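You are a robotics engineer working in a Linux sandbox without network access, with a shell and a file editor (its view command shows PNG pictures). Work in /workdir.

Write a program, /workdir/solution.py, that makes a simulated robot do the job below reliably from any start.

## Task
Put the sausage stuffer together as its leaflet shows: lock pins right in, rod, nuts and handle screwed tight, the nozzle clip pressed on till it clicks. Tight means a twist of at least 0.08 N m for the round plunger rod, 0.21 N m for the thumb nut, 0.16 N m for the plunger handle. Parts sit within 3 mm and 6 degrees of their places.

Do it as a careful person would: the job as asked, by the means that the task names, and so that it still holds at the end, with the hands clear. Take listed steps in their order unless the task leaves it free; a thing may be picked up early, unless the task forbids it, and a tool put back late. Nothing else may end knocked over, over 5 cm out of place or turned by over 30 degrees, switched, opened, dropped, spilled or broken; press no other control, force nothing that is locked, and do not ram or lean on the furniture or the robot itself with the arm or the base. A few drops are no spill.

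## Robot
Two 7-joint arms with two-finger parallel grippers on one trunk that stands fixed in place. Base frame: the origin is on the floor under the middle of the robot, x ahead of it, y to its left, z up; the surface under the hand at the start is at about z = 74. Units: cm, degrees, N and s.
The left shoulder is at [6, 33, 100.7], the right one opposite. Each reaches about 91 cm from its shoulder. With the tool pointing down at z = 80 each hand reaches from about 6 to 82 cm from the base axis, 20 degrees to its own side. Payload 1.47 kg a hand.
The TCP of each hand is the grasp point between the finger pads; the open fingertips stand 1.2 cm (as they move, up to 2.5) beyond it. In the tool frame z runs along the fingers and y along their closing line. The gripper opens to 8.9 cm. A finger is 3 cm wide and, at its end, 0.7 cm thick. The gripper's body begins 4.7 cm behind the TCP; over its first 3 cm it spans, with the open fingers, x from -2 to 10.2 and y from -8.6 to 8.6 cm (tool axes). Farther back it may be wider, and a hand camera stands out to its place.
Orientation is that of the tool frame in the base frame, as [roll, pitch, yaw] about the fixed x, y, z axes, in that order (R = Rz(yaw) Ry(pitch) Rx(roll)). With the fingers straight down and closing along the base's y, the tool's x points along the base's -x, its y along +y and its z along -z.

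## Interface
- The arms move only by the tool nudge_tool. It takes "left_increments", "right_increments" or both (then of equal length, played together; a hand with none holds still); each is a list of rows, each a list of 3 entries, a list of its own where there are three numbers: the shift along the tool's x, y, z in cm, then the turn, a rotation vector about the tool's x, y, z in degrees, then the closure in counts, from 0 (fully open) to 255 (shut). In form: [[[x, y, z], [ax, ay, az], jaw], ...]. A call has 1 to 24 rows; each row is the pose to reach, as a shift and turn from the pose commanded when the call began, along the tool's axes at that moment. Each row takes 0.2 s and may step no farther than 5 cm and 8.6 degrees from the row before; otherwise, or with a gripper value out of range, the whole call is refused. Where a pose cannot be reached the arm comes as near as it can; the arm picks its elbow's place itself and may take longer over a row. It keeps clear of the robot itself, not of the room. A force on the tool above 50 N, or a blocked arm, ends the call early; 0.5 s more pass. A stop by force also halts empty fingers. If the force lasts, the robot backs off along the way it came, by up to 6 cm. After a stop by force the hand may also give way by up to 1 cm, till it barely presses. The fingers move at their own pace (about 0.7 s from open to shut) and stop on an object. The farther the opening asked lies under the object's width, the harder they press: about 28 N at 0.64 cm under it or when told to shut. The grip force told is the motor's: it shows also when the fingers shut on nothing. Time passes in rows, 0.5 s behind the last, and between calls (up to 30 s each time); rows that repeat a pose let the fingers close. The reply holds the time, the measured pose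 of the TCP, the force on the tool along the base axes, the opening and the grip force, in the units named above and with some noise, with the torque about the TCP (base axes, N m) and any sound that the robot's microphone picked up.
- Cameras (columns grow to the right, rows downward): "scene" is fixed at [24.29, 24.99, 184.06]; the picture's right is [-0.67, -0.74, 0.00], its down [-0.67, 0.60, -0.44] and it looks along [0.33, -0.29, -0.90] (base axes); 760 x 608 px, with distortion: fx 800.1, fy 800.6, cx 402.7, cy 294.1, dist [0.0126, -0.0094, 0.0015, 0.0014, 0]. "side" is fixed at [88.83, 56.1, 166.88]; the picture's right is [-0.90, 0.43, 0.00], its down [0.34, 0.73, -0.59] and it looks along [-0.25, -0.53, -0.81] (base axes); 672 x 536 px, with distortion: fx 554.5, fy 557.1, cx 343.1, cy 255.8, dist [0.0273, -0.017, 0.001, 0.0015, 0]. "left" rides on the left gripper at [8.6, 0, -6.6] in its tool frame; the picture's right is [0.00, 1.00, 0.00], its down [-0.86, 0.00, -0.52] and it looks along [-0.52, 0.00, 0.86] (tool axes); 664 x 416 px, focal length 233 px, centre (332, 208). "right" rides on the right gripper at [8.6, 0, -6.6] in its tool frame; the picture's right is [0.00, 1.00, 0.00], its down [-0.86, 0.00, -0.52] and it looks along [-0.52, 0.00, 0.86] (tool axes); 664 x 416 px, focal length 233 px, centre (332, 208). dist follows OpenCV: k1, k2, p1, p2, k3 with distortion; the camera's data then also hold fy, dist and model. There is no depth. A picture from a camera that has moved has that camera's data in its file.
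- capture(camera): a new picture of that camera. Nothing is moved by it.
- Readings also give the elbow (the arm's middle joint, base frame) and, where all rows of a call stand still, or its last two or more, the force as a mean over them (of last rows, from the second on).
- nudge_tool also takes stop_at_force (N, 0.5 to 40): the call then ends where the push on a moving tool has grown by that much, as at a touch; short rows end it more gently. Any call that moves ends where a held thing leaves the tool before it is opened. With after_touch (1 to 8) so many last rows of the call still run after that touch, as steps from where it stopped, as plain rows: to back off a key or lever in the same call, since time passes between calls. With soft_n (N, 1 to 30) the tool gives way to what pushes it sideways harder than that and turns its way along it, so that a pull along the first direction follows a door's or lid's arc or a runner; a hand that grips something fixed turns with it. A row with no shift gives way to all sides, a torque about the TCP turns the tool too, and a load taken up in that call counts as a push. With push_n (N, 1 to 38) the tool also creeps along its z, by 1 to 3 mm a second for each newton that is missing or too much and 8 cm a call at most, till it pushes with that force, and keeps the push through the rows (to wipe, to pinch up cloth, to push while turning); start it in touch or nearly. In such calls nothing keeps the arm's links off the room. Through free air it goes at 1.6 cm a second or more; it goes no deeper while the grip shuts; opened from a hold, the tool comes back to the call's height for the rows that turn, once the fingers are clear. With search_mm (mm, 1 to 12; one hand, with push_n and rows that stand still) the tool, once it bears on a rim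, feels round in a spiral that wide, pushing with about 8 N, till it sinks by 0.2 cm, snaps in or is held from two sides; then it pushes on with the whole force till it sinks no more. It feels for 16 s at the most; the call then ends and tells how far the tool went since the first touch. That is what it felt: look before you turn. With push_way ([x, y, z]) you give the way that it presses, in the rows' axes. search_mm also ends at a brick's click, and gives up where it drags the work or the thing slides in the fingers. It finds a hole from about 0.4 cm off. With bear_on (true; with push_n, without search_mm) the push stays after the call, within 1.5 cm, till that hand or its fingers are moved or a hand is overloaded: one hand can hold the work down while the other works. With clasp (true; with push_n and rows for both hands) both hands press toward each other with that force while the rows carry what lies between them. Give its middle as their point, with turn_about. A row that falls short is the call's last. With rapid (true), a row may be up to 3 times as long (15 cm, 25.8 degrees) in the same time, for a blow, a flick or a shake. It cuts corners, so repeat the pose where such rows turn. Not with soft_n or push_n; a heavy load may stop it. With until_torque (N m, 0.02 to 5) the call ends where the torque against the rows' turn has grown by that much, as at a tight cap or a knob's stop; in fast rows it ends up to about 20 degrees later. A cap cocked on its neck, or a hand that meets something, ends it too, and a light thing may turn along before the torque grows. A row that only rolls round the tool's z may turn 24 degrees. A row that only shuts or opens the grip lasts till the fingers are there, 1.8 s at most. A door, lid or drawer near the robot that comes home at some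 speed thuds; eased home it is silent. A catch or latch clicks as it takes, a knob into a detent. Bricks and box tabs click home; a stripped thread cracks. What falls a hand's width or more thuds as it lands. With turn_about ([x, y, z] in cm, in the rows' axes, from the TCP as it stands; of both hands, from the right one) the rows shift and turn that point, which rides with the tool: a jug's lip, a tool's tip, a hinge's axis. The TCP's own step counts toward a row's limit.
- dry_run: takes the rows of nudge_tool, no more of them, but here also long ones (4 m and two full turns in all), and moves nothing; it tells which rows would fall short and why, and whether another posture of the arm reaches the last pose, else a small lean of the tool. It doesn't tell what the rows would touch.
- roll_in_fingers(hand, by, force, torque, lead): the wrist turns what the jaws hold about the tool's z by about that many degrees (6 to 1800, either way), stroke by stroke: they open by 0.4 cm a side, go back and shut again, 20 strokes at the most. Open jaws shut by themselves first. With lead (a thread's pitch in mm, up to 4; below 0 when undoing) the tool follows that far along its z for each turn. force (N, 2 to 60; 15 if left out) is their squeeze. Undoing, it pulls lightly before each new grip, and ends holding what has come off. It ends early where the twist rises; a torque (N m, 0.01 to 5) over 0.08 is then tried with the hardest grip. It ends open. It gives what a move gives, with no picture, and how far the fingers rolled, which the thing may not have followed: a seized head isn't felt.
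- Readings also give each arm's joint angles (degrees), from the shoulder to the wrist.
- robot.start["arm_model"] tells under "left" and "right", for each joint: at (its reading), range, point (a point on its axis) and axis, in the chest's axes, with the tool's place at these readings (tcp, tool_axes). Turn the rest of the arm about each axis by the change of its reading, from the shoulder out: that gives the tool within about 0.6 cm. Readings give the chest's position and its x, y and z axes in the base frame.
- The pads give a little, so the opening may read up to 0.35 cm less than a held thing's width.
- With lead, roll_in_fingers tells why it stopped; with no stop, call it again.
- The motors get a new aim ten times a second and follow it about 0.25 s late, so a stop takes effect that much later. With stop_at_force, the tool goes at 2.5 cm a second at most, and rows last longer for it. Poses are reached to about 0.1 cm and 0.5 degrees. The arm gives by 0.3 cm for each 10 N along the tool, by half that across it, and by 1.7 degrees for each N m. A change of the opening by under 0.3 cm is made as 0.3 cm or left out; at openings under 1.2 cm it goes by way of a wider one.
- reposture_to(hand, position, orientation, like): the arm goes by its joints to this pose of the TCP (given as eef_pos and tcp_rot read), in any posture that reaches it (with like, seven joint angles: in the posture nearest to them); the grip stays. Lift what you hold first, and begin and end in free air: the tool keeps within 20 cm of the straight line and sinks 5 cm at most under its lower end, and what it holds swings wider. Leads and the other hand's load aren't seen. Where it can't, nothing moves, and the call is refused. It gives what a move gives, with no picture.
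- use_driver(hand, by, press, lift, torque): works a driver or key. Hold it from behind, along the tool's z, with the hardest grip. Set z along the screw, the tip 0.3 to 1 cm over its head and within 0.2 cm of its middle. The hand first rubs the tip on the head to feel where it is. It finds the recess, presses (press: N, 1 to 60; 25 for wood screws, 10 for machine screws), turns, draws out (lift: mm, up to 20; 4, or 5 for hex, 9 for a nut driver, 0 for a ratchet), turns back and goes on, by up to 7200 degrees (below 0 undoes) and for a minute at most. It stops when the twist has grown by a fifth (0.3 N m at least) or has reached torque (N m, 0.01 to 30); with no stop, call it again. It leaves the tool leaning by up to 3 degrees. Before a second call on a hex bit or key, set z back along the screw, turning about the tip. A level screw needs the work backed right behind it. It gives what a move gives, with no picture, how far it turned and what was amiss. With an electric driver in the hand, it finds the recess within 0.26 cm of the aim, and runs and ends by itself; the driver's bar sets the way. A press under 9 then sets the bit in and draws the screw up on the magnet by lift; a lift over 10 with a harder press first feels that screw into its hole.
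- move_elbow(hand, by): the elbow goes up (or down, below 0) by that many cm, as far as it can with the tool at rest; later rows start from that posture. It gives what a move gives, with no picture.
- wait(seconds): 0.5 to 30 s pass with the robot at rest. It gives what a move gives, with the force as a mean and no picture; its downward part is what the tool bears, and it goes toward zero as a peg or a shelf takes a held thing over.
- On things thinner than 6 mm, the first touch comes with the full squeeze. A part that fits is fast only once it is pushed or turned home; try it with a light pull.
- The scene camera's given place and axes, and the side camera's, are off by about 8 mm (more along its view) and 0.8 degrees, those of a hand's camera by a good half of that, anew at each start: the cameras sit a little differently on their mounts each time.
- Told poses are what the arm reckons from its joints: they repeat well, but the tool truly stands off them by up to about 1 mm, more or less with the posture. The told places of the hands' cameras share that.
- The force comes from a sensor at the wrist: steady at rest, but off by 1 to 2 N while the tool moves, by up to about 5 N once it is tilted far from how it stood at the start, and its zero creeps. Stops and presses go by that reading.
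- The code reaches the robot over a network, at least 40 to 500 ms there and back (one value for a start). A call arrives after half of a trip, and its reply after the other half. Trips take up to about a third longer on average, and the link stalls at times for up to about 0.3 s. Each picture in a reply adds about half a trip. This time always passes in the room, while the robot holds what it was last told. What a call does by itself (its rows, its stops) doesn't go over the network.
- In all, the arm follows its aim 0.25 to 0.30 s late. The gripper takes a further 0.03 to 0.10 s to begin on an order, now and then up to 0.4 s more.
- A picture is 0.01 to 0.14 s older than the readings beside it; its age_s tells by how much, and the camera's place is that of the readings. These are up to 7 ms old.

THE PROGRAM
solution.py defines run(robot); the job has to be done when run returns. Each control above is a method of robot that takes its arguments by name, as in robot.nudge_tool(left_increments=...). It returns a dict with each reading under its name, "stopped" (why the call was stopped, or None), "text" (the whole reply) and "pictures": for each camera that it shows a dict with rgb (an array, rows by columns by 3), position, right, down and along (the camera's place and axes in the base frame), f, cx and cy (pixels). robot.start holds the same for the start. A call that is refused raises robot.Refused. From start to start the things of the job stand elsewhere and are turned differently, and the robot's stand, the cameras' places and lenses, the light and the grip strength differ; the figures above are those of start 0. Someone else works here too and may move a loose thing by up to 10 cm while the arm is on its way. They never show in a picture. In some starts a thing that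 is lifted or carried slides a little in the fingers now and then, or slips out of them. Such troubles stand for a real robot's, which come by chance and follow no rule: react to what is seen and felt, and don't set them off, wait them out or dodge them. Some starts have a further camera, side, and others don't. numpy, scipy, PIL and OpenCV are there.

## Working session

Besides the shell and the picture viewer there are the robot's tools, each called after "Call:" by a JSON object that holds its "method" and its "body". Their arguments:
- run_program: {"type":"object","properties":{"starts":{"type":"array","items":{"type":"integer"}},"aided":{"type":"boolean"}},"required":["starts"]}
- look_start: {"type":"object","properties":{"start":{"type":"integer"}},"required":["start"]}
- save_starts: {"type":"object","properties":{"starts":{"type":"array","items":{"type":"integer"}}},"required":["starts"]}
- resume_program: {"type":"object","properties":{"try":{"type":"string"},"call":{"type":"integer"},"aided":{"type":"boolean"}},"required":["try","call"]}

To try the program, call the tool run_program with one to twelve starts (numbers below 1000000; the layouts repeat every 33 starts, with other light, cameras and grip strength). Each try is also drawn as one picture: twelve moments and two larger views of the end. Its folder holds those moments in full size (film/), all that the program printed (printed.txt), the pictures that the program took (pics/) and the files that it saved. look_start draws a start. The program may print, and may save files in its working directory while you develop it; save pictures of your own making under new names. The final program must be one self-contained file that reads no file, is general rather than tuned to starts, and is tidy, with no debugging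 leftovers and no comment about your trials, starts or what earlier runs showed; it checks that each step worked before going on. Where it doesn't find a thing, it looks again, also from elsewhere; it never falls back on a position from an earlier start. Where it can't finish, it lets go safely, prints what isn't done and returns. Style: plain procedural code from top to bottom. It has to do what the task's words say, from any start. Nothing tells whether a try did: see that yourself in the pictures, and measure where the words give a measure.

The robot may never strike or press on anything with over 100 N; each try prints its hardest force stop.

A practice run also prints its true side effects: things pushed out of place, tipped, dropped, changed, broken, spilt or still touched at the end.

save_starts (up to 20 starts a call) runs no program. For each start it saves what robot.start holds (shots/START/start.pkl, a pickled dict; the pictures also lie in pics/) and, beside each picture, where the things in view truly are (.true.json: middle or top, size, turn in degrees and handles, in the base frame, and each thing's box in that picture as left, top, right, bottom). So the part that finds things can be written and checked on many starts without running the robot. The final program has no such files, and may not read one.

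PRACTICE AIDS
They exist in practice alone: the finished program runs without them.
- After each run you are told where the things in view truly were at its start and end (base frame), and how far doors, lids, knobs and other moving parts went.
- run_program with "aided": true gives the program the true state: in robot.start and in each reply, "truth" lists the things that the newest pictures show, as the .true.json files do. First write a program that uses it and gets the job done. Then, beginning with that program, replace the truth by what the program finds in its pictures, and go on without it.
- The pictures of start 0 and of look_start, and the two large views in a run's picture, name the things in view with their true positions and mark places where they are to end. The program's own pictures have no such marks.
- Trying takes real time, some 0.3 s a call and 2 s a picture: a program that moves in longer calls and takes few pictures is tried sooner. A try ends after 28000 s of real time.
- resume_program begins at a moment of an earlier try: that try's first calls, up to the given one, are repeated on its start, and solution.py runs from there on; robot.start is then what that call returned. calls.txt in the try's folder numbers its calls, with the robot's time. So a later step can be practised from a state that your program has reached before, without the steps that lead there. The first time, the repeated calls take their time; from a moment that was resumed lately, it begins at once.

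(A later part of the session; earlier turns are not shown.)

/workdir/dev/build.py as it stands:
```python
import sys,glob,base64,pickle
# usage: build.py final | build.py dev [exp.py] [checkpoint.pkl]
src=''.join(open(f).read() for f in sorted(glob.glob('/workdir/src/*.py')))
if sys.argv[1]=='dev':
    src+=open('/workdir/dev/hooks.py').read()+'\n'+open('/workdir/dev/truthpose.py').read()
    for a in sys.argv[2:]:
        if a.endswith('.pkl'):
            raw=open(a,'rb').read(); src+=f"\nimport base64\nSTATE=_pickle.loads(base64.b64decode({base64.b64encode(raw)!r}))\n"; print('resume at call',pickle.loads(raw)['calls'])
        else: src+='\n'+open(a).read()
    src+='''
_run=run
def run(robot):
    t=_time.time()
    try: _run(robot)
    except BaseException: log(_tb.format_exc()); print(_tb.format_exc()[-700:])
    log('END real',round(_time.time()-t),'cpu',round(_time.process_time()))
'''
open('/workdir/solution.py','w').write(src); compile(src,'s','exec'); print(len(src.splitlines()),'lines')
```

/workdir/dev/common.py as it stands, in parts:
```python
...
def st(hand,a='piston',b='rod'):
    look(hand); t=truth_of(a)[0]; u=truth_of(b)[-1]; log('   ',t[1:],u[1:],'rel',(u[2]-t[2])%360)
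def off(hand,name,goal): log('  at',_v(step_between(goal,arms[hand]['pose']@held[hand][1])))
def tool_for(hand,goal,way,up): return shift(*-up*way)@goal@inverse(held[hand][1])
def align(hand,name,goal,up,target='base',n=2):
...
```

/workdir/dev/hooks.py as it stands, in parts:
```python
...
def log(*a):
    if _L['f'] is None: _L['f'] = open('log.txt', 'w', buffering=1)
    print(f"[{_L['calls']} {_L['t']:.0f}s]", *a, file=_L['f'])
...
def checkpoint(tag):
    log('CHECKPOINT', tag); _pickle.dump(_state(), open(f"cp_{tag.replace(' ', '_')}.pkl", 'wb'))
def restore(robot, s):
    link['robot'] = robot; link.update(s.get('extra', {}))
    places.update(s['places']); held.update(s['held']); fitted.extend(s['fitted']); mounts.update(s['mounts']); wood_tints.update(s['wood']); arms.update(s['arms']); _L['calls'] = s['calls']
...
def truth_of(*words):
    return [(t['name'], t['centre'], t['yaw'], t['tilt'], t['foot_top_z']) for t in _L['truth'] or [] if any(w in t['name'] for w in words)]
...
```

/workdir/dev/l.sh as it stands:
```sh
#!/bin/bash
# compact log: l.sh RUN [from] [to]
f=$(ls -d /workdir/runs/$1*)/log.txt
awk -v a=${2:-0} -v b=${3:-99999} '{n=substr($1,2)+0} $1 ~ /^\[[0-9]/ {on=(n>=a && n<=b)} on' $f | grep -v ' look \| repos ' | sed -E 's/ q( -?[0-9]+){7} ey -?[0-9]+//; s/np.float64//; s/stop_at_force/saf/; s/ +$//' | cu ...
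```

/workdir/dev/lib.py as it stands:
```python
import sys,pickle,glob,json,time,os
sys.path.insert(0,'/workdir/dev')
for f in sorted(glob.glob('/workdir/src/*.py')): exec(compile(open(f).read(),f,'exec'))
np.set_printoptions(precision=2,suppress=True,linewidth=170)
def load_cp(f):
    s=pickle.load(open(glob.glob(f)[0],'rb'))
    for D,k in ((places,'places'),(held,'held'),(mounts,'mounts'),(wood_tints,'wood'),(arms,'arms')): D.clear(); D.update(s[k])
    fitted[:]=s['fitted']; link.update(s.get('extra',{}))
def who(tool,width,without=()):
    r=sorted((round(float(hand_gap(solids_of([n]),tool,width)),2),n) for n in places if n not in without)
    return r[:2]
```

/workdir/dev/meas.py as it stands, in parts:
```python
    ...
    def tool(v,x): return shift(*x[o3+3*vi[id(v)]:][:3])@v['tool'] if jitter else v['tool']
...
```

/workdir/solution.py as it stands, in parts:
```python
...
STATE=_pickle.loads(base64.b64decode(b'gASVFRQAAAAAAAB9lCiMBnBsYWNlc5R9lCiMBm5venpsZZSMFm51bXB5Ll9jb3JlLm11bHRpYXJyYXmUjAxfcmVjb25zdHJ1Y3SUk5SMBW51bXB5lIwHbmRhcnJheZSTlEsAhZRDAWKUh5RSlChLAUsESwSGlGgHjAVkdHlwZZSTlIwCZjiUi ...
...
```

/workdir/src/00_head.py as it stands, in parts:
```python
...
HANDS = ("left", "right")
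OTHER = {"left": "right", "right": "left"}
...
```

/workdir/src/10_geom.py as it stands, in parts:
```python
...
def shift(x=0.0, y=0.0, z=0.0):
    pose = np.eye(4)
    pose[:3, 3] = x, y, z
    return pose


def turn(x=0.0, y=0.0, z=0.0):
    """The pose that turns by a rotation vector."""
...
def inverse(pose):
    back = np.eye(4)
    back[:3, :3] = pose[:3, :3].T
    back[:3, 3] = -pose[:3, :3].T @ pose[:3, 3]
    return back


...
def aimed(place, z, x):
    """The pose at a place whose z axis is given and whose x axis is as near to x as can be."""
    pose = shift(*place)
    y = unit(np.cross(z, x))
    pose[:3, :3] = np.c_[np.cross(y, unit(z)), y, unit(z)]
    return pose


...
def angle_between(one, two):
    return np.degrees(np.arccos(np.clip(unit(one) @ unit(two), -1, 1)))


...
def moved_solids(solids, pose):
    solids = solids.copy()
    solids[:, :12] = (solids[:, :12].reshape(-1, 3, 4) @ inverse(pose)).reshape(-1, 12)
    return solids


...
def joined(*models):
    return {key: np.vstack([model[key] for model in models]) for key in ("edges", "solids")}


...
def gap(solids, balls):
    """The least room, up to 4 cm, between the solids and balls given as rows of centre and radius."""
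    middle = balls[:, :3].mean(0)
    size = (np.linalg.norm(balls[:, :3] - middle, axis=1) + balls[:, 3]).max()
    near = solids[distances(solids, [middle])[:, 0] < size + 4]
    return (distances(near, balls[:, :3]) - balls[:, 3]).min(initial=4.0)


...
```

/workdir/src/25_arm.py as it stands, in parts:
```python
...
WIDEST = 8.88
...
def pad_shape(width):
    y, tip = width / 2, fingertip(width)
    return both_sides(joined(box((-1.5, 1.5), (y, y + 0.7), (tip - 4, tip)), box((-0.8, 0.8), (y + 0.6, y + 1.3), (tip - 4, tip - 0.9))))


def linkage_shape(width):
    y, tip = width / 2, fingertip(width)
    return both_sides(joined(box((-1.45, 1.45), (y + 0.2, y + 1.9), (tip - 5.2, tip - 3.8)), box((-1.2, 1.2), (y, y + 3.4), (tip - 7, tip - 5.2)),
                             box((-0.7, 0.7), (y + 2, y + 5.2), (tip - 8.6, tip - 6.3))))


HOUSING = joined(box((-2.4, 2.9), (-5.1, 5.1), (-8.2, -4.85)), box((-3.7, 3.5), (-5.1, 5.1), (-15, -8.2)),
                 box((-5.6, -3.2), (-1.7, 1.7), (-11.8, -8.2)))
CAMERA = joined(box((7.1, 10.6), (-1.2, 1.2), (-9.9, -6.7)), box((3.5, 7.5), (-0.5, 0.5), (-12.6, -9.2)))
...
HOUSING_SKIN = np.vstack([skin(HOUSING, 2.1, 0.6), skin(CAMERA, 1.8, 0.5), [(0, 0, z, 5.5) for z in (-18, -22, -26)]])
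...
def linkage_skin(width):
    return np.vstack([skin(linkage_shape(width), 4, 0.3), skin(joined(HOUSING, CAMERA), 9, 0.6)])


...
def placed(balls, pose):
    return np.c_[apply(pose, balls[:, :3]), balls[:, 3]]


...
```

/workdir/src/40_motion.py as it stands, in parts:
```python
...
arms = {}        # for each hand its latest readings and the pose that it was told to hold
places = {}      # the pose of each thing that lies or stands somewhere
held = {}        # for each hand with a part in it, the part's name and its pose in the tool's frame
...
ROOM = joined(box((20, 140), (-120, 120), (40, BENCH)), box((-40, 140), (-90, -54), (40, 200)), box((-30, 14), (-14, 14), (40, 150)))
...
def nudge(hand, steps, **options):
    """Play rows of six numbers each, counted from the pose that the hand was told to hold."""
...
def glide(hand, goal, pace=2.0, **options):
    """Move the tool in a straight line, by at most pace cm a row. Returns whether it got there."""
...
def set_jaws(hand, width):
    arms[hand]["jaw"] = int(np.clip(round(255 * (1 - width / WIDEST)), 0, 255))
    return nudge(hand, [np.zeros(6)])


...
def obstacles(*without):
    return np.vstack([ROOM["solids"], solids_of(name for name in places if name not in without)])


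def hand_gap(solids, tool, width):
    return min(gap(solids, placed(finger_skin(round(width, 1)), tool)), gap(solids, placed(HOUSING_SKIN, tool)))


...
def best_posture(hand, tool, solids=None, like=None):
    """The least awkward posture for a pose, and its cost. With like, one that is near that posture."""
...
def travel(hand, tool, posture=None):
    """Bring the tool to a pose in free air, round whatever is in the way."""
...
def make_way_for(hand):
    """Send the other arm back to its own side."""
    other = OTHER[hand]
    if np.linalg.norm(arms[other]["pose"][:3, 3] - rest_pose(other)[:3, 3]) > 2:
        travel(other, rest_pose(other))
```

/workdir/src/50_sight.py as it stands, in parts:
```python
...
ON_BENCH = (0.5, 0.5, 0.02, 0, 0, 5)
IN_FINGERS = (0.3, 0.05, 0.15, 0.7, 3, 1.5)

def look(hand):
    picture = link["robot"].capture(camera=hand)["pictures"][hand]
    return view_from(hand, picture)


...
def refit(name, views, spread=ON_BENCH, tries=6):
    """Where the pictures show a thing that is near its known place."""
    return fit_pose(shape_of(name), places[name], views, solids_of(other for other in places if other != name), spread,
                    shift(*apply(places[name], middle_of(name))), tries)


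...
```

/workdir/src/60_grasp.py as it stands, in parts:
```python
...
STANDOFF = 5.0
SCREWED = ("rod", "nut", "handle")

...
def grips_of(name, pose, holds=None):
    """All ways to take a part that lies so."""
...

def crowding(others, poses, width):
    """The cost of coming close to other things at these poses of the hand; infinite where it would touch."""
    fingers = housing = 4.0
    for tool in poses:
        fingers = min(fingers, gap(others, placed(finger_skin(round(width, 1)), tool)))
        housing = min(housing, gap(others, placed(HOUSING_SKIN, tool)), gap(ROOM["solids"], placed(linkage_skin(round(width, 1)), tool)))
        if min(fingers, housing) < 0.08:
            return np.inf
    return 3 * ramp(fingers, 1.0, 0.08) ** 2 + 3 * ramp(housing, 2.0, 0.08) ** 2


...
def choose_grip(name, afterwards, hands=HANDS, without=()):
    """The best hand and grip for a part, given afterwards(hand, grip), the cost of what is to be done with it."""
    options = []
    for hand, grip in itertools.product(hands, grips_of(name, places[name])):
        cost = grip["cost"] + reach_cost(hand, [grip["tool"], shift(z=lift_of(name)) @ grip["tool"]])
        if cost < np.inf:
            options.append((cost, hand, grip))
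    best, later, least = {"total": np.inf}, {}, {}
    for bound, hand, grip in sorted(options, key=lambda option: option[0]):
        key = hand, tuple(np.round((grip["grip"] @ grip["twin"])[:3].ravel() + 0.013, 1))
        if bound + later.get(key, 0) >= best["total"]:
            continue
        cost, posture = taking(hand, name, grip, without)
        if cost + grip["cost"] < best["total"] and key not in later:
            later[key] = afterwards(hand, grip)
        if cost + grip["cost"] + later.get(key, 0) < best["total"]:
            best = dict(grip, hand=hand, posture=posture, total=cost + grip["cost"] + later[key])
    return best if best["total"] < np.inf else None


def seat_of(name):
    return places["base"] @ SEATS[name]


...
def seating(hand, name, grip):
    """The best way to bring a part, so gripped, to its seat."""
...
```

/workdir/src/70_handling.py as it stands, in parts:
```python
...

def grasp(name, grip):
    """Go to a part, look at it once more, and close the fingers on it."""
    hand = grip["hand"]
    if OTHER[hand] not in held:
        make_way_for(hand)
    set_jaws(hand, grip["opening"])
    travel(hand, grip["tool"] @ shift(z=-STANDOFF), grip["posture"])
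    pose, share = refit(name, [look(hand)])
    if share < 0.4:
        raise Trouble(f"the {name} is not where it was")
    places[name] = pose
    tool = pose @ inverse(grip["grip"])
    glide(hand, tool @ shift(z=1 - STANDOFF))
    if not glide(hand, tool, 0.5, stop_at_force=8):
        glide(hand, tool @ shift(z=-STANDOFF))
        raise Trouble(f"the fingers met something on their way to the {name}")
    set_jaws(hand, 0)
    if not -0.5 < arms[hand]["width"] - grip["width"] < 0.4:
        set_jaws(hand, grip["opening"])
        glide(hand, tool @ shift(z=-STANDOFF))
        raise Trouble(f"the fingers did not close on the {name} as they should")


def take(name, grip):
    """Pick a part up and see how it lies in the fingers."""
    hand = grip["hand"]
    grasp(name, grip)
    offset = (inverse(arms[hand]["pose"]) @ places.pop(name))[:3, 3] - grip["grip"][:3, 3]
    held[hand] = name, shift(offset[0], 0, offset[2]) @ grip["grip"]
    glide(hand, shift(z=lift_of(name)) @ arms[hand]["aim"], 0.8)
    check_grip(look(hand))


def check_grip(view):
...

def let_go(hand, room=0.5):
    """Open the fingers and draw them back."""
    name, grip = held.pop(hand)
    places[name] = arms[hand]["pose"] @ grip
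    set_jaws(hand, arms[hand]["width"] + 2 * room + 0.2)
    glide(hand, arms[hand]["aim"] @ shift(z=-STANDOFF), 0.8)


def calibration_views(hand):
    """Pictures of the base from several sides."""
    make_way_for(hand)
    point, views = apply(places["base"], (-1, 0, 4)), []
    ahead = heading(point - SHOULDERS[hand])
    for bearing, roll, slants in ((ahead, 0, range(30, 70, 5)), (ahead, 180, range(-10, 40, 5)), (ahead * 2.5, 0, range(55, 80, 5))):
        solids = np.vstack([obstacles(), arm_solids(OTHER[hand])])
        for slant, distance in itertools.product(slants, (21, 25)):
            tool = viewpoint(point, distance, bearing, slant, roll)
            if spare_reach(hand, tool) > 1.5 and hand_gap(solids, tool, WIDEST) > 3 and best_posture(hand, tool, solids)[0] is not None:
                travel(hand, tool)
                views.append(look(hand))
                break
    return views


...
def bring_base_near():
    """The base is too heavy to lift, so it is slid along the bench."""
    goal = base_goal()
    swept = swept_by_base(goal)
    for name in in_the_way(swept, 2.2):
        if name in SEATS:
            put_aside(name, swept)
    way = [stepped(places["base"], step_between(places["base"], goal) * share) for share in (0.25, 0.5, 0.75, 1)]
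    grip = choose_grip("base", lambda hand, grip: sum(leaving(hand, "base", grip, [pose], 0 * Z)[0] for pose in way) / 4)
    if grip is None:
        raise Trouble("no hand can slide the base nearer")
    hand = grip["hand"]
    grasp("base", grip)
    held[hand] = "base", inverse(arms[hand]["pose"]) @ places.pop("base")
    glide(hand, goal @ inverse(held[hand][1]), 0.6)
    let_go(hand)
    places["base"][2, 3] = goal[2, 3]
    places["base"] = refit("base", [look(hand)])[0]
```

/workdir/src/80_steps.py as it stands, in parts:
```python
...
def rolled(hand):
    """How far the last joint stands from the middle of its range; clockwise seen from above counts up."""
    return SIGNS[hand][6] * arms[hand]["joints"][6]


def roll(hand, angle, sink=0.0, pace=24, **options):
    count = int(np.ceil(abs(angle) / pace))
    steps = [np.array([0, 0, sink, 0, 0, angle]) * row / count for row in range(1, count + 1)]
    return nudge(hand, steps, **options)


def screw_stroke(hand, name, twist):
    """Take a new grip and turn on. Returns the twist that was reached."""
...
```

```bash
cd /workdir; W=290 dev/l.sh 026 | grep -v 'nudge.*r j[0-9]* *[0-9]' | sed -E "s/\('square post[^)]*\),? ?//g"; W=150 dev/l.sh 026 | tail -26 | grep nudge
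```

```text
[365 558s] {'stopped': None, 't': 558.0, 'the right tool went since the first touch': [0.07, -0.21, 0.0]}
[367 561s] CHECKPOINT bar_done
[367 561s] grip nut 2 ('right', '49.80 -12.80 76.97 | 180.0 0.0 -109.0', (0.82)) cpu 0.9
[372 569s] refit nut 2 49.75 -12.83 74.00 | -0.0 0.0 -4.0 moved -0.05 -0.03 -0.00 share 0.93
[377 575s] held nut 2 change -0.18 0.01 0.10 -0.06 1.08 0.01 share 0.88
[382 581s] held nut 2 change -0.04 0.00 0.04 0.03 -1.41 -0.00 share 0.70
[382 581s] machine moved 0.18 -0.07 -0.03 -0.00 0.00 0.19 share 0.80
[382 581s] err -0.03 0.28 -0.03 1.40 -0.41 -0.21 [('thumb nut', [45.6, -4.8, 74.9], 36.0, 0, [74.0, 75.8]), ('thumb nut', [60.6, -9.0, 96.3], -30.0, 1, [95.4, 97.3])]
[384 582s] held nut 2 change -0.03 -0.00 0.03 -0.00 -0.50 0.00 share 0.70
[384 582s] machine moved 0.01 -0.01 0.01 0.00 -0.00 -0.02 share 0.79
[384 582s] err 0.07 0.05 -0.03 0.70 -0.32 -0.19 [('thumb nut', [45.6, -4.8, 74.9], 36.0, 0, [74.0, 75.8]), ('thumb nut', [60.8, -9.1, 96.4], -30.0, 1, [95.5, 97.3])]
[385 584s] CHECKPOINT nut_over
[386 587s]   at 0.08 -0.01 0.62 0.15 -0.07 -0.19
[387 587s] [('thumb nut', [45.6, -4.8, 74.9], 36.0, 0, [74.0, 75.8]), ('thumb nut', [60.9, -9.1, 95.0], -30.0, 0, [94.1, 96.0])]
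[387 587s] CHECKPOINT nut_on
[392 596s] 0.019999999999999997 [('thumb nut', [45.6, -4.8, 74.9], 36.0, 0, [74.0, 75.8]), ('thumb nut', [60.8, -9.2, 94.9], 42.0, 0, [94.0, 95.9])]
[397 605s] 0.019999999999999997 [('thumb nut', [45.6, -4.8, 74.9], 36.0, 0, [74.0, 75.8]), ('thumb nut', [60.8, -9.2, 94.8], 115.0, 0, [93.9, 95.8])]
[402 614s] 0.02 [('thumb nut', [45.6, -4.8, 74.9], 36.0, 0, [74.0, 75.8]), ('thumb nut', [60.8, -9.2, 94.7], -172.0, 0, [93.8, 95.7])]
[407 624s] -0.02 [('thumb nut', [45.6, -4.8, 74.9], 36.0, 0, [74.0, 75.8]), ('thumb nut', [60.8, -9.3, 94.7], -98.0, 1, [93.7, 95.6])]
[412 632s] 0.02 [('thumb nut', [45.6, -4.8, 74.9], 36.0, 0, [74.0, 75.8]), ('thumb nut', [60.8, -9.2, 94.6], -24.0, 0, [93.6, 95.5])]
[417 642s] 0.04 [('thumb nut', [45.6, -4.8, 74.9], 36.0, 0, [74.0, 75.8]), ('thumb nut', [60.8, -9.2, 94.5], 54.0, 1, [93.5, 95.4])]
[422 652s] 0.0 [('thumb nut', [45.6, -4.8, 74.9], 36.0, 0, [74.0, 75.8]), ('thumb nut', [60.8, -9.3, 94.4], 128.0, 1, [93.4, 95.3])]
[427 661s] 0.08 [('thumb nut', [45.6, -4.8, 74.9], 36.0, 0, [74.0, 75.8]), ('thumb nut', [61.0, -9.1, 94.3], -33.0, 1, [93.4, 95.2])]
[427 661s] CHECKPOINT nut_down
[429 662s] [('thumb nut', [45.6, -4.8, 74.9], 36.0, 0, [74.0, 75.8]), ('thumb nut', [60.8, -9.1, 94.3], -36.0, 0, [93.4, 95.2])]
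[431 663s] [('thumb nut', [45.6, -4.8, 74.9], 36.0, 0, [74.0, 75.8]), ('thumb nut', [60.8, -9.1, 94.3], -40.0, 0, [93.4, 95.2])]
[433 665s] [('thumb nut', [45.6, -4.8, 74.9], 36.0, 0, [74.0, 75.8]), ('thumb nut', [60.9, -9.1, 94.3], -44.0, 0, [93.4, 95.2])]
[435 666s] [('thumb nut', [45.6, -4.8, 74.9], 36.0, 0, [74.0, 75.8]), ('thumb nut', [60.8, -9.1, 94.3], -48.0, 0, [93.4, 95.2])]
[437 667s] [('thumb nut', [45.6, -4.8, 74.9], 36.0, 0, [74.0, 75.8]), ('thumb nut', [60.8, -9.1, 94.3], -52.0, 0, [93.4, 95.2])]
[439 669s] [('thumb nut', [45.6, -4.8, 74.9], 36.0, 0, [74.0, 75.8]), ('thumb nut', [60.8, -9.1, 94.3], -56.0, 0, [93.4, 95.2])]
[441 670s] [('thumb nut', [45.6, -4.8, 74.9], 36.0, 0, [74.0, 75.8]), ('thumb nut', [60.8, -9.1, 94.3], -59.0, 0, [93.4, 95.2])]
[443 671s] [('thumb nut', [45.6, -4.8, 74.9], 36.0, 0, [74.0, 75.8]), ('thumb nut', [60.8, -9.1, 94.3], -62.0, 0, [93.4, 95.2])]
[445 673s] [('thumb nut', [45.6, -4.8, 74.9], 36.0, 0, [74.0, 75.8]), ('thumb nut', [60.8, -9.1, 94.3], -66.0, 0, [93.4, 95.2])]
[447 674s] [('thumb nut', [45.6, -4.8, 74.9], 36.0, 0, [74.0, 75.8]), ('thumb nut', [60.8, -9.1, 94.3], -69.0, 0, [93.4, 95.2])]
[449 675s] [('thumb nut', [45.6, -4.8, 74.9], 36.0, 0, [74.0, 75.8]), ('thumb nut', [60.8, -9.1, 94.3], -69.0, 0, [93.4, 95.2])]
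[451 677s] [('thumb nut', [45.6, -4.8, 74.9], 36.0, 0, [74.0, 75.8]), ('thumb nut', [60.8, -9.1, 94.3], -69.0, 0, [93.4, 95.2])]
[451 677s] END real 382 cpu 4
[428 662s] nudge r 3r j255  60.76 -9.09 96.51 | 179.2 -0.6 -0.3 F -0.5 -0.3 0.0 T -0.05 -0.07 0.08 w 2.83 28.0
[430 663s] nudge r 3r j255  60.74 -9.09 96.51 | 179.2 -0.7 -4.3 F -0.8 0.0 0.3 T -0.03 -0.04 0.10 w 2.83 27.8
[432 665s] nudge r 3r j255  60.79 -9.08 96.51 | 179.2 -0.5 -8.5 F -1.6 0.0 -0.1 T -0.01 0.00 0.17 w 2.83 27.8
[434 666s] nudge r 3r j255  60.75 -9.08 96.51 | 179.3 -0.6 -12.5 F -1.5 -0.4 0.1 T -0.01 -0.07 0.19 w 2.83 27.9
[436 667s] nudge r 3r j255  60.78 -9.07 96.51 | 179.3 -0.5 -16.1 F -2.7 -0.5 0.5 T 0.01 0.03 0.26 w 2.83 27.8
[438 669s] nudge r 3r j255  60.78 -9.07 96.51 | 179.3 -0.5 -20.1 F -2.8 -0.3 0.3 T 0.02 0.04 0.34 w 2.83 27.8
[440 670s] nudge r 3r j255  60.76 -9.07 96.51 | 179.3 -0.4 -23.9 F -1.1 -0.3 -0.2 T 0.06 0.01 0.33 w 2.83 28.4
[442 671s] nudge r 3r j255  60.77 -9.08 96.51 | 179.4 -0.6 -28.0 F -0.3 -0.3 -0.1 T 0.03 0.03 0.42 w 2.88 28.0
[444 673s] nudge r 3r j255  60.77 -9.08 96.51 | 179.4 -0.6 -31.6 F 0.0 -0.6 0.1 T 0.03 0.01 0.52 w 2.88 28.5
[446 674s] nudge r 3r j255  60.75 -9.07 96.51 | 179.5 -0.5 -35.7 F -0.1 -0.2 0.2 T 0.03 0.07 0.44 w 2.88 28.0
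[448 675s] nudge r 3r j255  60.79 -9.10 96.51 | 179.7 -0.9 -40.0 F -0.7 -0.4 0.2 T 0.00 -0.01 0.38 w 2.92 28.1
[450 677s] nudge r 3r j255  60.80 -9.10 96.51 | 179.7 -0.8 -43.9 F -0.3 -0.1 -0.2 T 0.01 -0.04 0.34 w 2.96 28.0
```

```bash
cd /workdir; cat >> src/60_grasp.py <<'E'


def seating_grips(hand, name):
    """The grips with which a hand could fit a part, the best first."""
    costs, grips = {}, []
    for grip in grips_of(name, seat_of(name)):
        key = grip_key(grip)
        if key not in costs:
            costs[key] = grip["cost"] + seating(hand, name, grip)[0]
        if costs[key] < np.inf:
            grips.append(dict(grip, hand=hand, total=costs[key]))
    return sorted(grips, key=lambda grip: grip["total"])


def meeting(giver, given, wanted):
    """How the part, so gripped, can be passed on into one of the wanted grips: that grip with its place and postures."""
    taker, solids = OTHER[giver], obstacles()
    fingers = moved_solids(joined(pad_shape(given["opening"]), linkage_shape(given["opening"]), HOUSING, CAMERA)["solids"], inverse(given["grip"]))
    pairs = []
    for grip in wanted:
        if len(pairs) < 12 and angle_between(grip["grip"][2, :3], given["grip"][2, :3]) > 70:
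            poses = [inverse(grip["grip"]) @ shift(z=-back) for back in (0, 2.5, STANDOFF)]
            pairs += [(grip["total"] + cost, grip) for cost in [crowding(fingers, poses, grip["opening"], False)] if cost < np.inf]
    best = {"total": np.inf}
    for bound, grip in sorted(pairs, key=lambda pair: pair[0])[:3]:
        grips = {giver: given["grip"], taker: grip["grip"]}
        frame = aimed(inverse(grips[taker])[:3, 3], grips["right"][2, :3] - grips["left"][2, :3], (0.6, 0.5, 0.4))
        for spin, swing in itertools.product(range(0, 360, 30), (0, 25, -25)):
            pose = shift(*MEETING_PLACE) @ turn(x=swing - 90) @ turn(z=spin) @ inverse(frame)
            tools = {hand: pose @ inverse(grips[hand]) for hand in HANDS}
            if all(tool[2, 2] < 0.2 and hand_gap(solids, tool @ shift(z=-2), WIDEST) > 2 for tool in tools.values()):
                postures = {hand: best_posture(hand, tools[hand], solids) for hand in HANDS}
                total = bound + sum(cost for _, cost in postures.values()) / 2
                if total < best["total"]:
                    best = dict(grip, total=total, place=pose, posture=postures[taker][0], offering=postures[giver][0])
    return best
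E
python3 - <<'E'
import re
p='/workdir/src/60_grasp.py'; s=open(p).read()
s=s.replace('''def crowding(others, poses, width):''','''def grip_key(grip):
    """The same for grips that differ only by the part's symmetry."""
    return tuple(np.round((grip["grip"] @ grip["twin"])[:3].ravel() + 0.013, 1))


def crowding(others, poses, width, in_room=True):''')
s=s.replace('''        housing = min(housing, gap(others, placed(HOUSING_SKIN, tool)), gap(ROOM["solids"], placed(linkage_skin(round(width, 1)), tool)))
''','''        housing = min(housing, gap(others, placed(HOUSING_SKIN, tool)))
        housing = min(housing, gap(ROOM["solids"], placed(linkage_skin(round(width, 1)), tool))) if in_room else housing
''')
s=s.replace('''key = hand, tuple(np.round((grip["grip"] @ grip["twin"])[:3].ravel() + 0.013, 1))''','key = hand, grip_key(grip)')
s=s.replace('best, later, least = {"total": np.inf}, {}, {}','best, later = {"total": np.inf}, {}')
s=s.replace('SCREWED = (','MEETING_PLACE = (42, 0, 98)\nSCREWED = (')
open(p,'w').write(s)
p='/workdir/src/70_handling.py'; s=open(p).read()
s=s.replace('''def grasp(name, grip):''','''def grasp(name, grip, spread=ON_BENCH):''')
s=s.replace('''    if OTHER[hand] not in held:
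        make_way_for(hand)
    set_jaws(hand, grip["opening"])''','''    set_jaws(hand, grip["opening"])''')
s=s.replace('''refit(name, [look(hand)])
    if share < 0.4:''','''refit(name, [look(hand)], spread)
    if share < 0.4:''')
s=s.replace('''    grasp(name, grip)
    offset = (inverse(arms[hand]["pose"]) @ places.pop(name))[:3, 3] - grip["grip"][:3, 3]
    held[hand] = name, shift(offset[0], 0, offset[2]) @ grip["grip"]
''','''    make_way_for(hand)
    grasp(name, grip)
    note_grip(name, grip)
''')
s=s.replace('''def take(name, grip):''','''def note_grip(name, grip):
    offset = (inverse(arms[grip["hand"]]["pose"]) @ places.pop(name))[:3, 3] - grip["grip"][:3, 3]
    held[grip["hand"]] = name, shift(offset[0], 0, offset[2]) @ grip["grip"]


def take(name, grip):''')
s=s.replace('''def calibration_views(hand):''','''def hand_over(giver, plan):
    """Pass a part to the other hand."""
    taker, name = OTHER[giver], held[giver][0]
    make_way_for(giver)
    travel(giver, plan["place"] @ inverse(held[giver][1]), plan["offering"])
    check_grip(look(giver))
    places[name] = arms[giver]["pose"] @ held.pop(giver)[1]
    try:
        grasp(name, dict(plan, tool=places[name] @ inverse(plan["grip"])), IN_AIR)
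    except Trouble:
        held[giver] = name, inverse(arms[giver]["pose"]) @ places.pop(name)
        raise
    note_grip(name, plan)
    draw_back(giver)
    check_grip(look(taker))
    make_way_for(taker)


def calibration_views(hand):''')
s=s.replace('''def let_go(hand, room=0.5):
    """Open the fingers and draw them back."""
    name, grip = held.pop(hand)
    places[name] = arms[hand]["pose"] @ grip
    set_jaws(hand, arms[hand]["width"] + 2 * room + 0.2)
    glide(hand, arms[hand]["aim"] @ shift(z=-STANDOFF), 0.8)
''','''def draw_back(hand, room=0.5):
    """Open the fingers and draw them back."""
    set_jaws(hand, arms[hand]["width"] + 2 * room + 0.2)
    glide(hand, arms[hand]["aim"] @ shift(z=-STANDOFF), 0.8)


def let_go(hand, room=0.5):
    name, grip = held.pop(hand)
    places[name] = arms[hand]["pose"] @ grip
    draw_back(hand, room)
''')
s=s.replace('''    grasp("base", grip)''','''    make_way_for(hand)
    grasp("base", grip)''')
open(p,'w').write(s)
p='/workdir/src/50_sight.py'; s=open(p).read()
s=s.replace('IN_FINGERS =','IN_AIR = (0.25, 0.25, 0.25, 1, 1, 1)\nIN_FINGERS =')
open(p,'w').write(s)
E
cat > tmp/t1.py <<'E'
exec(open('/workdir/dev/lib.py').read())
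load_cp('runs/026*/cp_bar_done.pkl')
name='handle'
t=time.time()
wanted={h:seating_grips(h,name) for h in HANDS}
print(time.time()-t,{h:[round(g['total'],2) for g in w] for h,w in wanted.items()})
g=choose_grip(name,lambda h,g: meeting(h,g,wanted[OTHER[h]])['total'])
print(time.time()-t,g['hand'],g['total'],g['tool'],g['grip'])
m=meeting(g['hand'],g,wanted[OTHER[g['hand']]]); print(m['total'],m['place'],m['posture'],m['offering'])
E
python3 tmp/t1.py
```

```text
0.04589414596557617 {'left': [np.float64(0.15), np.float64(0.15)], 'right': [np.float64(0.15), np.float64(0.15)]}
0.5392992496490479 left 1.4905865904932383 [[ 0.22 -0.97  0.06 63.82]
 [-0.94 -0.23 -0.25 22.59]
 [ 0.26  0.   -0.97 76.96]
 [ 0.    0.    0.    1.  ]] [[ 0.26 -0.97  0.    3.67]
 [ 0.    0.    1.   -1.57]
 [-0.97 -0.26  0.    2.91]
 [ 0.    0.    0.    1.  ]]
0.8591181636952536 [[ 0.7  -0.44  0.56 39.98]
 [ 0.7   0.54 -0.46  1.65]
 [-0.1   0.72  0.69 95.52]
 [ 0.    0.    0.    1.  ]] [ 24.98  17.09  -1.7  100.3   40.82  89.14  60.  ] [  8.26  19.64  -0.81 116.07  66.8  104.88  -4.  ]
```

```bash
cd /workdir; cat > dev/exp2.py <<'E'
def run(robot):
    restore(robot,STATE); name='handle'
    wanted={h:seating_grips(h,name) for h in HANDS}
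    g=choose_grip(name,lambda h,g: meeting(h,g,wanted[OTHER[h]])['total'])
    m=meeting(g['hand'],g,wanted[OTHER[g['hand']]])
    take(name,g); checkpoint('handle_taken'); hand_over(g['hand'],m); hand=m['hand']; checkpoint('handle_passed')
    cost,goal,posture=seating(hand,name,dict(m,grip=held[hand][1])); way=-Z
    travel(hand,tool_for(hand,goal,way,3),posture)
    goal,way=align(hand,name,goal,2.2,'rod')
    checkpoint('handle_over')
    glide(hand,tool_for(hand,goal,way,-0.2),0.15,stop_at_force=4); off(hand,name,goal); look(hand); log(truth_of('rod','handle'))
    checkpoint('handle_on')
    for k in range(3):
        t=screw_stroke(hand,name,0.08); st(hand,'rod','handle'); log(t)
    checkpoint('handle_3')
E
python3 dev/build.py dev dev/common.py dev/exp2.py runs/026_start8/cp_bar_done.pkl
```

```text
resume at call 367
1511 lines
```

Call:
{"method": "resume_program", "body": {"try": "026_start8", "call": 367, "aided": true}}

```text
start 8: the program ran to its end; ended at 632 s after 53 calls; force stops 0; side effects: stuffer handle is still touched; picture: runs/027_start8/film.png
truly, at the start (base frame, cm): stuffer base middle [64.7, -1.8, 77.7], turned -88.0 degrees; yellow gasket middle [46.8, -21.9, 75.5], turned -89.0 degrees; white piston middle [77.7, -36.5, 76.3], turned 137.0 degrees; blue seal middle [47.0, -33.4, 75.6], turned -89.0 degrees; steel barrel middle [72.5, -21.4, 79.0], turned -95.0 degrees; square post middle [73.2, 25.0, 84.3], turned -92.0 degrees; lock pin middle [51.5, 10.1, 74.8], turned -97.0 degrees; square post middle [72.9, 15.0, 84.3], turned -92.0 degrees; lock pin middle [50.0, 2.2, 74.8], turned -73.0 degrees; red crossbar middle [62.6, -26.7, 74.7], turned -93.0 degrees; white nozzle middle [54.0, 35.0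, 76.8], turned -125.0 degrees; thumb nut middle [45.6, -4.8, 74.9], turned 36.0 degrees; thumb nut middle [49.8, -12.8, 74.9], turned -94.0 degrees; round plunger rod middle [73.0, 20.0, 81.1], turned -92.0 degrees; plunger handle middle [64.7, 18.5, 75.1], turned -76.0 degrees; nozzle clip middle [40.8, 20.2, 74.7], turned -23.0 degrees
truly, at the end (base frame, cm): stuffer base middle [60.7, -0.9, 77.7], turned -89.0 degrees; yellow gasket middle [60.7, -0.9, 80.3], turned -166.0 degrees; white piston middle [60.6, -0.8, 83.7], turned 138.0 degrees; blue seal middle [60.6, -0.9, 82.8], turned -10.0 degrees; steel barrel middle [60.6, -0.9, 85.6], turned -75.0 degrees; square post middle [60.6, 7.3, 85.0], turned -89.0 degrees; lock pin middle [59.8, 7.3, 77.6], turned -92.0 degrees; square post middle [60.8, -9.1, 85.0], turned -89.0 degrees; lock pin middle [60.0, -9.0, 77.6], turned -87.0 degrees; red crossbar middle [60.6, -0.8, 92.7], turned 91.0 degrees; white nozzle middle [54.0, 35.0, 76.8], turned -125.0 degrees; thumb nut middle [45.6, -4.8, 74.9], turned 36.0 degrees; thumb nut middle [49.8, -12.8, 74.9], turned -94.0 degrees; round plunger rod middle [60.5, -0.8, 91.2], turned 54.0 degrees; plunger handle middle [60.5, -0.8, 98.2], turned 90.0 degrees; nozzle clip middle [40.8, 20.2, 74.7], turned -23.0 degrees
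```

```bash
cd /workdir; W=220 dev/l.sh 027 
```

```text
[367 0s] grip handle ('left', '63.82 22.59 76.96 | 180.0 -15.0 -76.6', (1.49)) cpu 0.5
[369 566s] nudge l 1r j113  34.01 31.37 104.09 | 180.0 -0.1 -0.2 F 0.2 -0.1 0.1 T 0.03 0.03 0.00 w 4.91 0.0
[371 569s] refit handle 66.16 18.82 75.10 | 13.7 -90.0 0.0 moved -0.19 0.04 -0.00 share 0.63
[372 570s] nudge l 1r j113  63.44 23.66 80.89 | 179.7 -15.0 -76.0 F 0.0 0.2 0.4 T 0.00 0.01 -0.01 w 4.96 0.1
[373 572s] nudge l 8r j113 {'saf': 8} 63.64 22.57 77.00 | 179.7 -15.0 -76.1 F 0.0 0.1 0.3 T 0.01 0.01 0.00 w 4.96 0.1
[374 574s] nudge l 1r j255  63.63 22.59 77.00 | 179.7 -15.1 -76.1 F -0.1 0.2 0.2 T -0.01 -0.01 0.00 w 3.19 27.8
[375 575s] nudge l 3r j255  63.60 22.60 78.95 | 179.7 -15.0 -76.1 F 0.4 0.1 -0.6 T 0.02 0.06 -0.02 w 3.19 27.2
[376 575s] held handle change 0.00 -0.01 0.09 0.54 0.67 0.41 share 0.72
[376 575s] CHECKPOINT handle_taken
[380 581s] held handle change 0.02 -0.00 0.00 0.21 -0.18 0.10 share 0.64
[381 583s] nudge r 1r j143  33.98 -31.38 104.01 | -179.8 -0.2 0.0 F 0.1 0.0 0.2 T 0.00 0.01 0.01 w 3.89 0.0
[383 584s] refit handle 40.05 1.66 95.55 | 45.7 6.7 43.8 moved 0.04 0.01 0.11 share 0.80
[384 586s] nudge r 1r j143  44.33 -1.90 100.82 | 170.3 45.8 -53.3 F 0.0 1.7 -1.7 T -0.05 0.14 0.15 w 3.89 0.2
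[385 588s] nudge r 9r j143 {'saf': 8} 42.06 -0.03 98.00 | 170.3 45.8 -53.1 F 0.1 1.9 -1.8 T -0.06 0.16 0.17 w 3.89 0.0
[386 589s] nudge r 1r j255  42.05 -0.04 98.00 | 170.3 45.8 -53.1 F 0.0 1.6 -1.5 T -0.06 0.15 0.22 w 2.25 27.8
[387 590s] nudge l 1r j129  40.39 4.66 99.51 | 95.8 46.4 -30.5 F -0.6 -0.4 0.1 T 0.04 -0.01 0.03 w 4.41 0.0
[388 592s] nudge l 7r j129  43.23 8.74 99.89 | 95.8 46.5 -30.4 F -0.8 -0.2 0.1 T 0.03 -0.02 0.07 w 4.41 0.0
[389 592s] held handle change -0.02 0.01 0.04 -0.04 0.83 -0.06 share 0.59
[390 594s] CHECKPOINT handle_passed
[393 598s] nudge r 2r j255 {'saf': 4} 60.47 -0.83 101.97 | -179.4 0.9 -90.0 F 0.2 -0.2 -0.3 T 0.03 0.03 0.01 w 2.21 27.8
[394 598s] held handle change 0.03 0.01 -0.03 0.03 0.26 0.11 share 0.47
[394 598s] machine moved 0.08 -0.08 -0.01 0.00 0.00 0.01 share 0.70
[394 598s] refit rod 60.61 -0.96 84.73 | -0.6 -0.3 0.1 moved 0.00 0.00 0.00 share 0.00
[394 598s] err -0.04 0.04 0.03 -0.19 -0.26 -0.18 [('plunger handle', [60.5, -0.8, 100.0], -90.0, 1, [98.3, 101.7])]
[395 599s] nudge r 1r j255 {'saf': 4} 60.55 -0.87 101.93 | -179.5 0.9 -90.0 F 0.4 -0.1 -0.4 T 0.01 0.06 0.01 w 2.21 27.7
[396 599s] held handle change 0.07 0.00 0.03 -0.02 -1.01 0.05 share 0.50
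[396 599s] machine moved -0.02 0.02 0.01 -0.00 0.00 0.15 share 0.71
[396 599s] refit rod 60.59 -0.95 84.75 | -0.6 -0.3 0.3 moved 0.00 0.00 0.00 share 0.00
[396 599s] err 0.05 -0.05 -0.06 0.81 -0.13 -0.39 [('plunger handle', [60.5, -0.8, 100.0], -90.0, 1, [98.3, 101.6])]
[397 600s] nudge r 1r j255  60.47 -0.73 101.99 | -179.7 -0.1 -89.5 F 0.0 -0.3 -0.3 T 0.05 0.00 0.01 w 2.21 27.6
[397 600s] CHECKPOINT handle_over
[398 603s] nudge r 17r j255 {'saf': 4} 60.54 -0.79 100.99 | -179.7 0.0 -89.5 F 0.7 0.1 0.5 T 0.00 -0.01 0.00 w 2.21 27.9  STOP row 11 (right hand): force as was asked; the commanded pose now lies on the row's line, as fa
[398 603s]   at 0.02 -0.02 1.20 -0.08 0.06 0.12
[399 603s] [('round plunger rod', [60.6, -0.8, 91.2], -151.0, 0, [84.8, 97.5]), ('plunger handle', [60.5, -0.8, 99.0], -89.0, 0, [97.4, 100.6])]
[399 603s] CHECKPOINT handle_on
[400 604s] nudge r 1r j157  60.51 -0.77 100.94 | -179.7 0.0 -89.5 F 0.1 0.3 0.0 T -0.04 0.01 0.01 w 3.4 0.0
[401 605s] nudge r 3r j157  60.49 -0.78 103.49 | -179.7 0.0 -89.5 F 0.0 0.2 0.0 T -0.03 0.00 0.01 w 3.4 0.0
[402 608s] nudge r 8r j157  60.45 -0.69 103.53 | 179.6 -0.3 90.6 F 0.1 0.1 0.6 T 0.00 0.01 0.01 w 3.4 0.0
[403 609s] nudge r 4r j157 {'saf': 8} 60.48 -0.80 101.01 | 179.6 -0.3 90.2 F 0.2 0.2 0.1 T -0.02 0.02 0.01 w 3.44 0.1
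[404 610s] nudge r 1r j255  60.49 -0.80 101.00 | 179.6 -0.3 90.2 F 0.6 0.3 0.1 T -0.03 0.02 0.00 w 2.21 27.8
[405 613s] nudge r 8r j255 {'until_torque': 0.08} 60.45 -0.83 100.96 | -179.7 -0.1 -89.9 F 0.5 -0.9 0.9 T -0.20 0.11 0.01 w 2.21 28.4
[406 613s]     ([60.5, -0.8, 91.2], 168.0, 0, [84.8, 97.5]) ([60.5, -0.8, 98.3], 90.0, 0, [96.7, 99.9]) rel 282.0
[406 613s] 0.01
[407 614s] nudge r 1r j157  60.49 -0.76 100.92 | -179.7 -0.1 -89.9 F 0.2 -0.2 0.0 T 0.03 0.02 0.01 w 3.4 0.1
[408 615s] nudge r 3r j157  60.44 -0.79 103.46 | -179.7 -0.1 -89.8 F 0.4 0.2 0.0 T -0.01 0.05 0.00 w 3.4 0.0
[409 617s] nudge r 8r j157  60.54 -0.78 103.49 | 179.7 -0.2 90.5 F 0.1 -0.1 -0.2 T 0.02 0.01 0.01 w 3.4 0.3
[410 619s] nudge r 4r j157 {'saf': 8} 60.50 -0.76 100.89 | 179.6 -0.2 90.4 F 0.1 0.0 0.2 T 0.00 0.01 0.01 w 3.4 0.0
[411 620s] nudge r 1r j255  60.50 -0.77 100.89 | 179.6 -0.2 90.4 F 0.4 0.2 0.2 T -0.01 0.01 0.01 w 2.21 27.9
[412 622s] nudge r 8r j255 {'until_torque': 0.08} 60.52 -0.74 100.85 | -179.9 -0.2 -89.6 F 0.6 0.0 0.4 T -0.08 0.08 0.00 w 2.21 27.8
[413 622s]     ([60.5, -0.8, 91.2], 110.0, 0, [84.8, 97.5]) ([60.5, -0.8, 98.3], -90.0, 0, [96.6, 99.9]) rel 160.0
[413 622s] -0.01
[414 623s] nudge r 1r j157  60.49 -0.75 100.86 | -179.7 0.3 -89.6 F -0.1 0.2 0.2 T -0.02 -0.03 0.00 w 3.4 0.0
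[415 624s] nudge r 3r j157  60.49 -0.78 103.46 | -179.7 0.3 -89.6 F 0.0 0.2 0.0 T -0.02 -0.01 0.00 w 3.4 0.0
[416 627s] nudge r 8r j157  60.47 -0.80 103.46 | 179.7 -0.2 90.4 F 0.4 0.2 0.0 T -0.03 0.05 0.01 w 3.4 0.1
[417 628s] nudge r 4r j157 {'saf': 8} 60.52 -0.77 100.86 | 179.7 -0.2 90.3 F -0.2 0.2 0.0 T -0.01 -0.04 0.01 w 3.4 0.0
[418 630s] nudge r 1r j255  60.53 -0.79 100.85 | 179.7 -0.2 90.3 F 0.2 0.2 0.1 T -0.02 -0.02 0.01 w 2.21 27.9
[419 632s] nudge r 8r j255 {'until_torque': 0.08} 60.51 -0.78 100.83 | -179.9 -0.2 -89.9 F 0.8 -0.1 0.6 T -0.05 -0.04 0.02 w 2.21 28.0
[420 632s]     ([60.5, -0.8, 91.2], 54.0, 0, [84.8, 97.5]) ([60.5, -0.8, 98.2], 90.0, 0, [96.6, 99.8]) rel 36.0
[420 632s] 0.01
[420 632s] CHECKPOINT handle_3
[420 632s] END real 137 cpu 3
```

```bash
cd /workdir; cat > dev/exp2.py <<'E'
def run(robot):
    restore(robot,STATE); name='handle'; hand='right'
    for k in range(14):
        z=arms[hand]['aim']; set_jaws(hand,3.4); glide(hand,shift(z=2.2)@z,1.1); roll(hand,-180)
        glide(hand,shift(z=-2.2-0.5*(k==0))@arms[hand]['aim'],0.7,stop_at_force=8); set_jaws(hand,0)
        r=roll(hand,180,push_n=10,until_torque=0.06); st(hand,'rod','handle')
        if r['stopped']: break
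    checkpoint('handle_down')
    set_jaws(hand,3.4); glide(hand,shift(z=3.2)@arms[hand]['aim'],1.1); roll(hand,-90 if rolled(hand)<0 else -270+0*90); set_jaws(hand,6)
    glide(hand,shift(z=-3.5)@arms[hand]['aim'],0.2,stop_at_force=4)
    checkpoint('handle_top')
    for push in (20,28,36):
        nudge(hand,[np.zeros(6)]*6,push_n=push,bear_on=True)
        for k in range(3):
            roll(hand,15,pace=3,push_n=push,bear_on=True); st(hand,'rod','handle'); log(truth_of('white piston'))
E
python3 dev/build.py dev dev/common.py dev/exp2.py runs/027_start8/cp_handle_3.pkl
```

```text
resume at call 420
1511 lines
```

Call:
{"method": "resume_program", "body": {"try": "027_start8", "call": 420, "aided": true}}

```text
start 8: the program ran to its end; ended at 733 s after 75 calls; force stops 0; side effects: stuffer bar is still touched; stuffer handle is still touched; picture: runs/028_start8/film.png
truly, at the start (base frame, cm): stuffer base middle [64.7, -1.8, 77.7], turned -88.0 degrees; yellow gasket middle [46.8, -21.9, 75.5], turned -89.0 degrees; white piston middle [77.7, -36.5, 76.3], turned 137.0 degrees; blue seal middle [47.0, -33.4, 75.6], turned -89.0 degrees; steel barrel middle [72.5, -21.4, 79.0], turned -95.0 degrees; square post middle [73.2, 25.0, 84.3], turned -92.0 degrees; lock pin middle [51.5, 10.1, 74.8], turned -97.0 degrees; square post middle [72.9, 15.0, 84.3], turned -92.0 degrees; lock pin middle [50.0, 2.2, 74.8], turned -73.0 degrees; red crossbar middle [62.6, -26.7, 74.7], turned -93.0 degrees; white nozzle middle [54.0, 35.0, 76.8], turned -125.0 degrees; thumb nut middle [45.6, -4.8, 74.9], turned 36.0 degrees; thumb nut middle [49.8, -12.8, 74.9], turned -94.0 degrees; round plunger rod middle [73.0, 20.0, 81.1],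 turned -92.0 degrees; plunger handle middle [64.7, 18.5, 75.1], turned -76.0 degrees; nozzle clip middle [40.8, 20.2, 74.7], turned -23.0 degrees
truly, at the end (base frame, cm): stuffer base middle [60.0, 0.1, 77.7], turned 158.0 degrees; yellow gasket middle [60.0, 0.0, 80.3], turned 85.0 degrees; white piston middle [60.1, -0.1, 83.7], turned 109.0 degrees; blue seal middle [60.1, 0.0, 82.8], turned -46.0 degrees; steel barrel middle [60.1, 0.0, 85.6], turned 180.0 degrees; square post middle [67.5, -3.2, 85.1], turned 159.0 degrees; lock pin middle [68.3, -1.5, 77.5], turned 150.0 degrees; square post middle [52.6, 3.3, 85.1], turned 159.0 degrees; lock pin middle [52.7, 4.0, 77.5], turned 165.0 degrees; red crossbar middle [60.1, 0.0, 93.1], turned -26.0 degrees; white nozzle middle [54.0, 35.0, 76.8], turned -125.0 degrees; thumb nut middle [45.6, -4.8, 74.9], turned 36.0 degrees; thumb nut middle [49.8, -12.8, 74.9], turned -94.0 degrees; round plunger rod middle [60.1, -0.1, 91.1], turned 26.0 degrees; plunger handle middle [60.1, -0.1, 98.0], turned 90.0 degrees; nozzle clip middle [40.8, 20.2, 74.7], turned -23.0 degrees
```

```bash
cd /workdir; W=200 dev/l.sh 028 | grep -v 'nudge.*r j[0-9]* *[0-9]' | grep -v "saf': 8"
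```

```text
[427 641s]     ([60.6, -0.9, 91.2], 53.0, 0, [84.8, 97.5]) ([60.6, -0.9, 98.2], -90.0, 0, [96.6, 99.8]) rel 217.0
[434 651s]     ([60.6, -0.7, 91.2], 159.0, 0, [84.8, 97.5]) ([60.5, -0.7, 98.1], -90.0, 0, [96.5, 99.7]) rel 111.0
[441 661s]     ([60.6, -0.8, 91.2], -127.0, 0, [84.8, 97.5]) ([60.6, -0.8, 98.1], -89.0, 0, [96.5, 99.7]) rel 38.0
[448 671s]     ([60.6, -0.8, 91.2], -24.0, 0, [84.8, 97.5]) ([60.5, -0.8, 98.1], -89.0, 0, [96.5, 99.7]) rel 295.0
[455 682s]     ([60.5, -0.8, 91.2], 119.0, 0, [84.8, 97.5]) ([60.5, -0.8, 98.0], -90.0, 0, [96.4, 99.6]) rel 151.0
[462 691s]     ([60.5, -0.8, 91.2], -90.0, 0, [84.8, 97.5]) ([60.5, -0.8, 98.0], -90.0, 0, [96.4, 99.6]) rel 0.0
[469 700s]     ([60.6, -0.7, 91.2], -36.0, 0, [84.8, 97.5]) ([60.6, -0.7, 98.0], 10.0, 0, [96.4, 99.6]) rel 46.0
[469 700s] CHECKPOINT handle_down
[474 711s] CHECKPOINT handle_top
[477 715s]     ([60.6, -0.7, 91.2], 136.0, 0, [84.8, 97.5]) ([60.6, -0.7, 98.0], -152.0, 0, [96.4, 99.6]) rel 72.0
[477 715s] [('white piston', [60.6, -0.8, 83.7], -140.0, 0, [81.4, 86.0])]
[479 717s]     ([60.2, -0.5, 91.2], 126.0, 0, [84.8, 97.5]) ([60.2, -0.5, 98.0], -165.0, 0, [96.4, 99.6]) rel 69.0
[479 717s] [('white piston', [60.2, -0.6, 83.7], -150.0, 0, [81.4, 86.0])]
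[481 719s]     ([60.1, -0.4, 91.2], 113.0, 0, [84.8, 97.5]) ([60.1, -0.4, 98.0], -180.0, 0, [96.4, 99.6]) rel 67.0
[481 719s] [('white piston', [60.1, -0.4, 83.7], -163.0, 0, [81.4, 86.0])]
[484 722s]     ([60.1, -0.3, 91.1], 100.0, 0, [84.8, 97.5]) ([60.1, -0.4, 98.0], 166.0, 0, [96.4, 99.6]) rel 66.0
[484 722s] [('white piston', [60.1, -0.3, 83.7], -176.0, 0, [81.4, 86.0])]
[486 724s]     ([60.0, -0.3, 91.1], 86.0, 0, [84.8, 97.5]) ([60.0, -0.3, 98.0], 151.0, 0, [96.4, 99.6]) rel 65.0
[486 724s] [('white piston', [60.0, -0.3, 83.7], 169.0, 0, [81.4, 86.0])]
[488 726s]     ([60.1, -0.3, 91.1], 69.0, 0, [84.8, 97.5]) ([60.1, -0.3, 98.0], 134.0, 0, [96.4, 99.6]) rel 65.0
[488 726s] [('white piston', [60.1, -0.3, 83.7], 152.0, 0, [81.4, 86.0])]
[491 729s]     ([60.0, -0.1, 91.1], 55.0, 0, [84.8, 97.5]) ([60.0, -0.1, 98.0], 119.0, 0, [96.4, 99.6]) rel 64.0
[491 729s] [('white piston', [60.0, -0.1, 83.7], 138.0, 0, [81.4, 86.0])]
[493 731s]     ([60.1, -0.1, 91.1], 40.0, 0, [84.8, 97.5]) ([60.1, -0.1, 98.0], 104.0, 0, [96.4, 99.6]) rel 64.0
[493 731s] [('white piston', [60.1, -0.1, 83.7], 124.0, 0, [81.4, 86.0])]
[495 733s]     ([60.1, -0.1, 91.1], 26.0, 0, [84.8, 97.5]) ([60.1, -0.1, 98.0], 90.0, 0, [96.4, 99.6]) rel 64.0
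[495 733s] [('white piston', [60.1, -0.1, 83.7], 109.0, 0, [81.4, 86.0])]
[495 733s] END real 242 cpu 2
```

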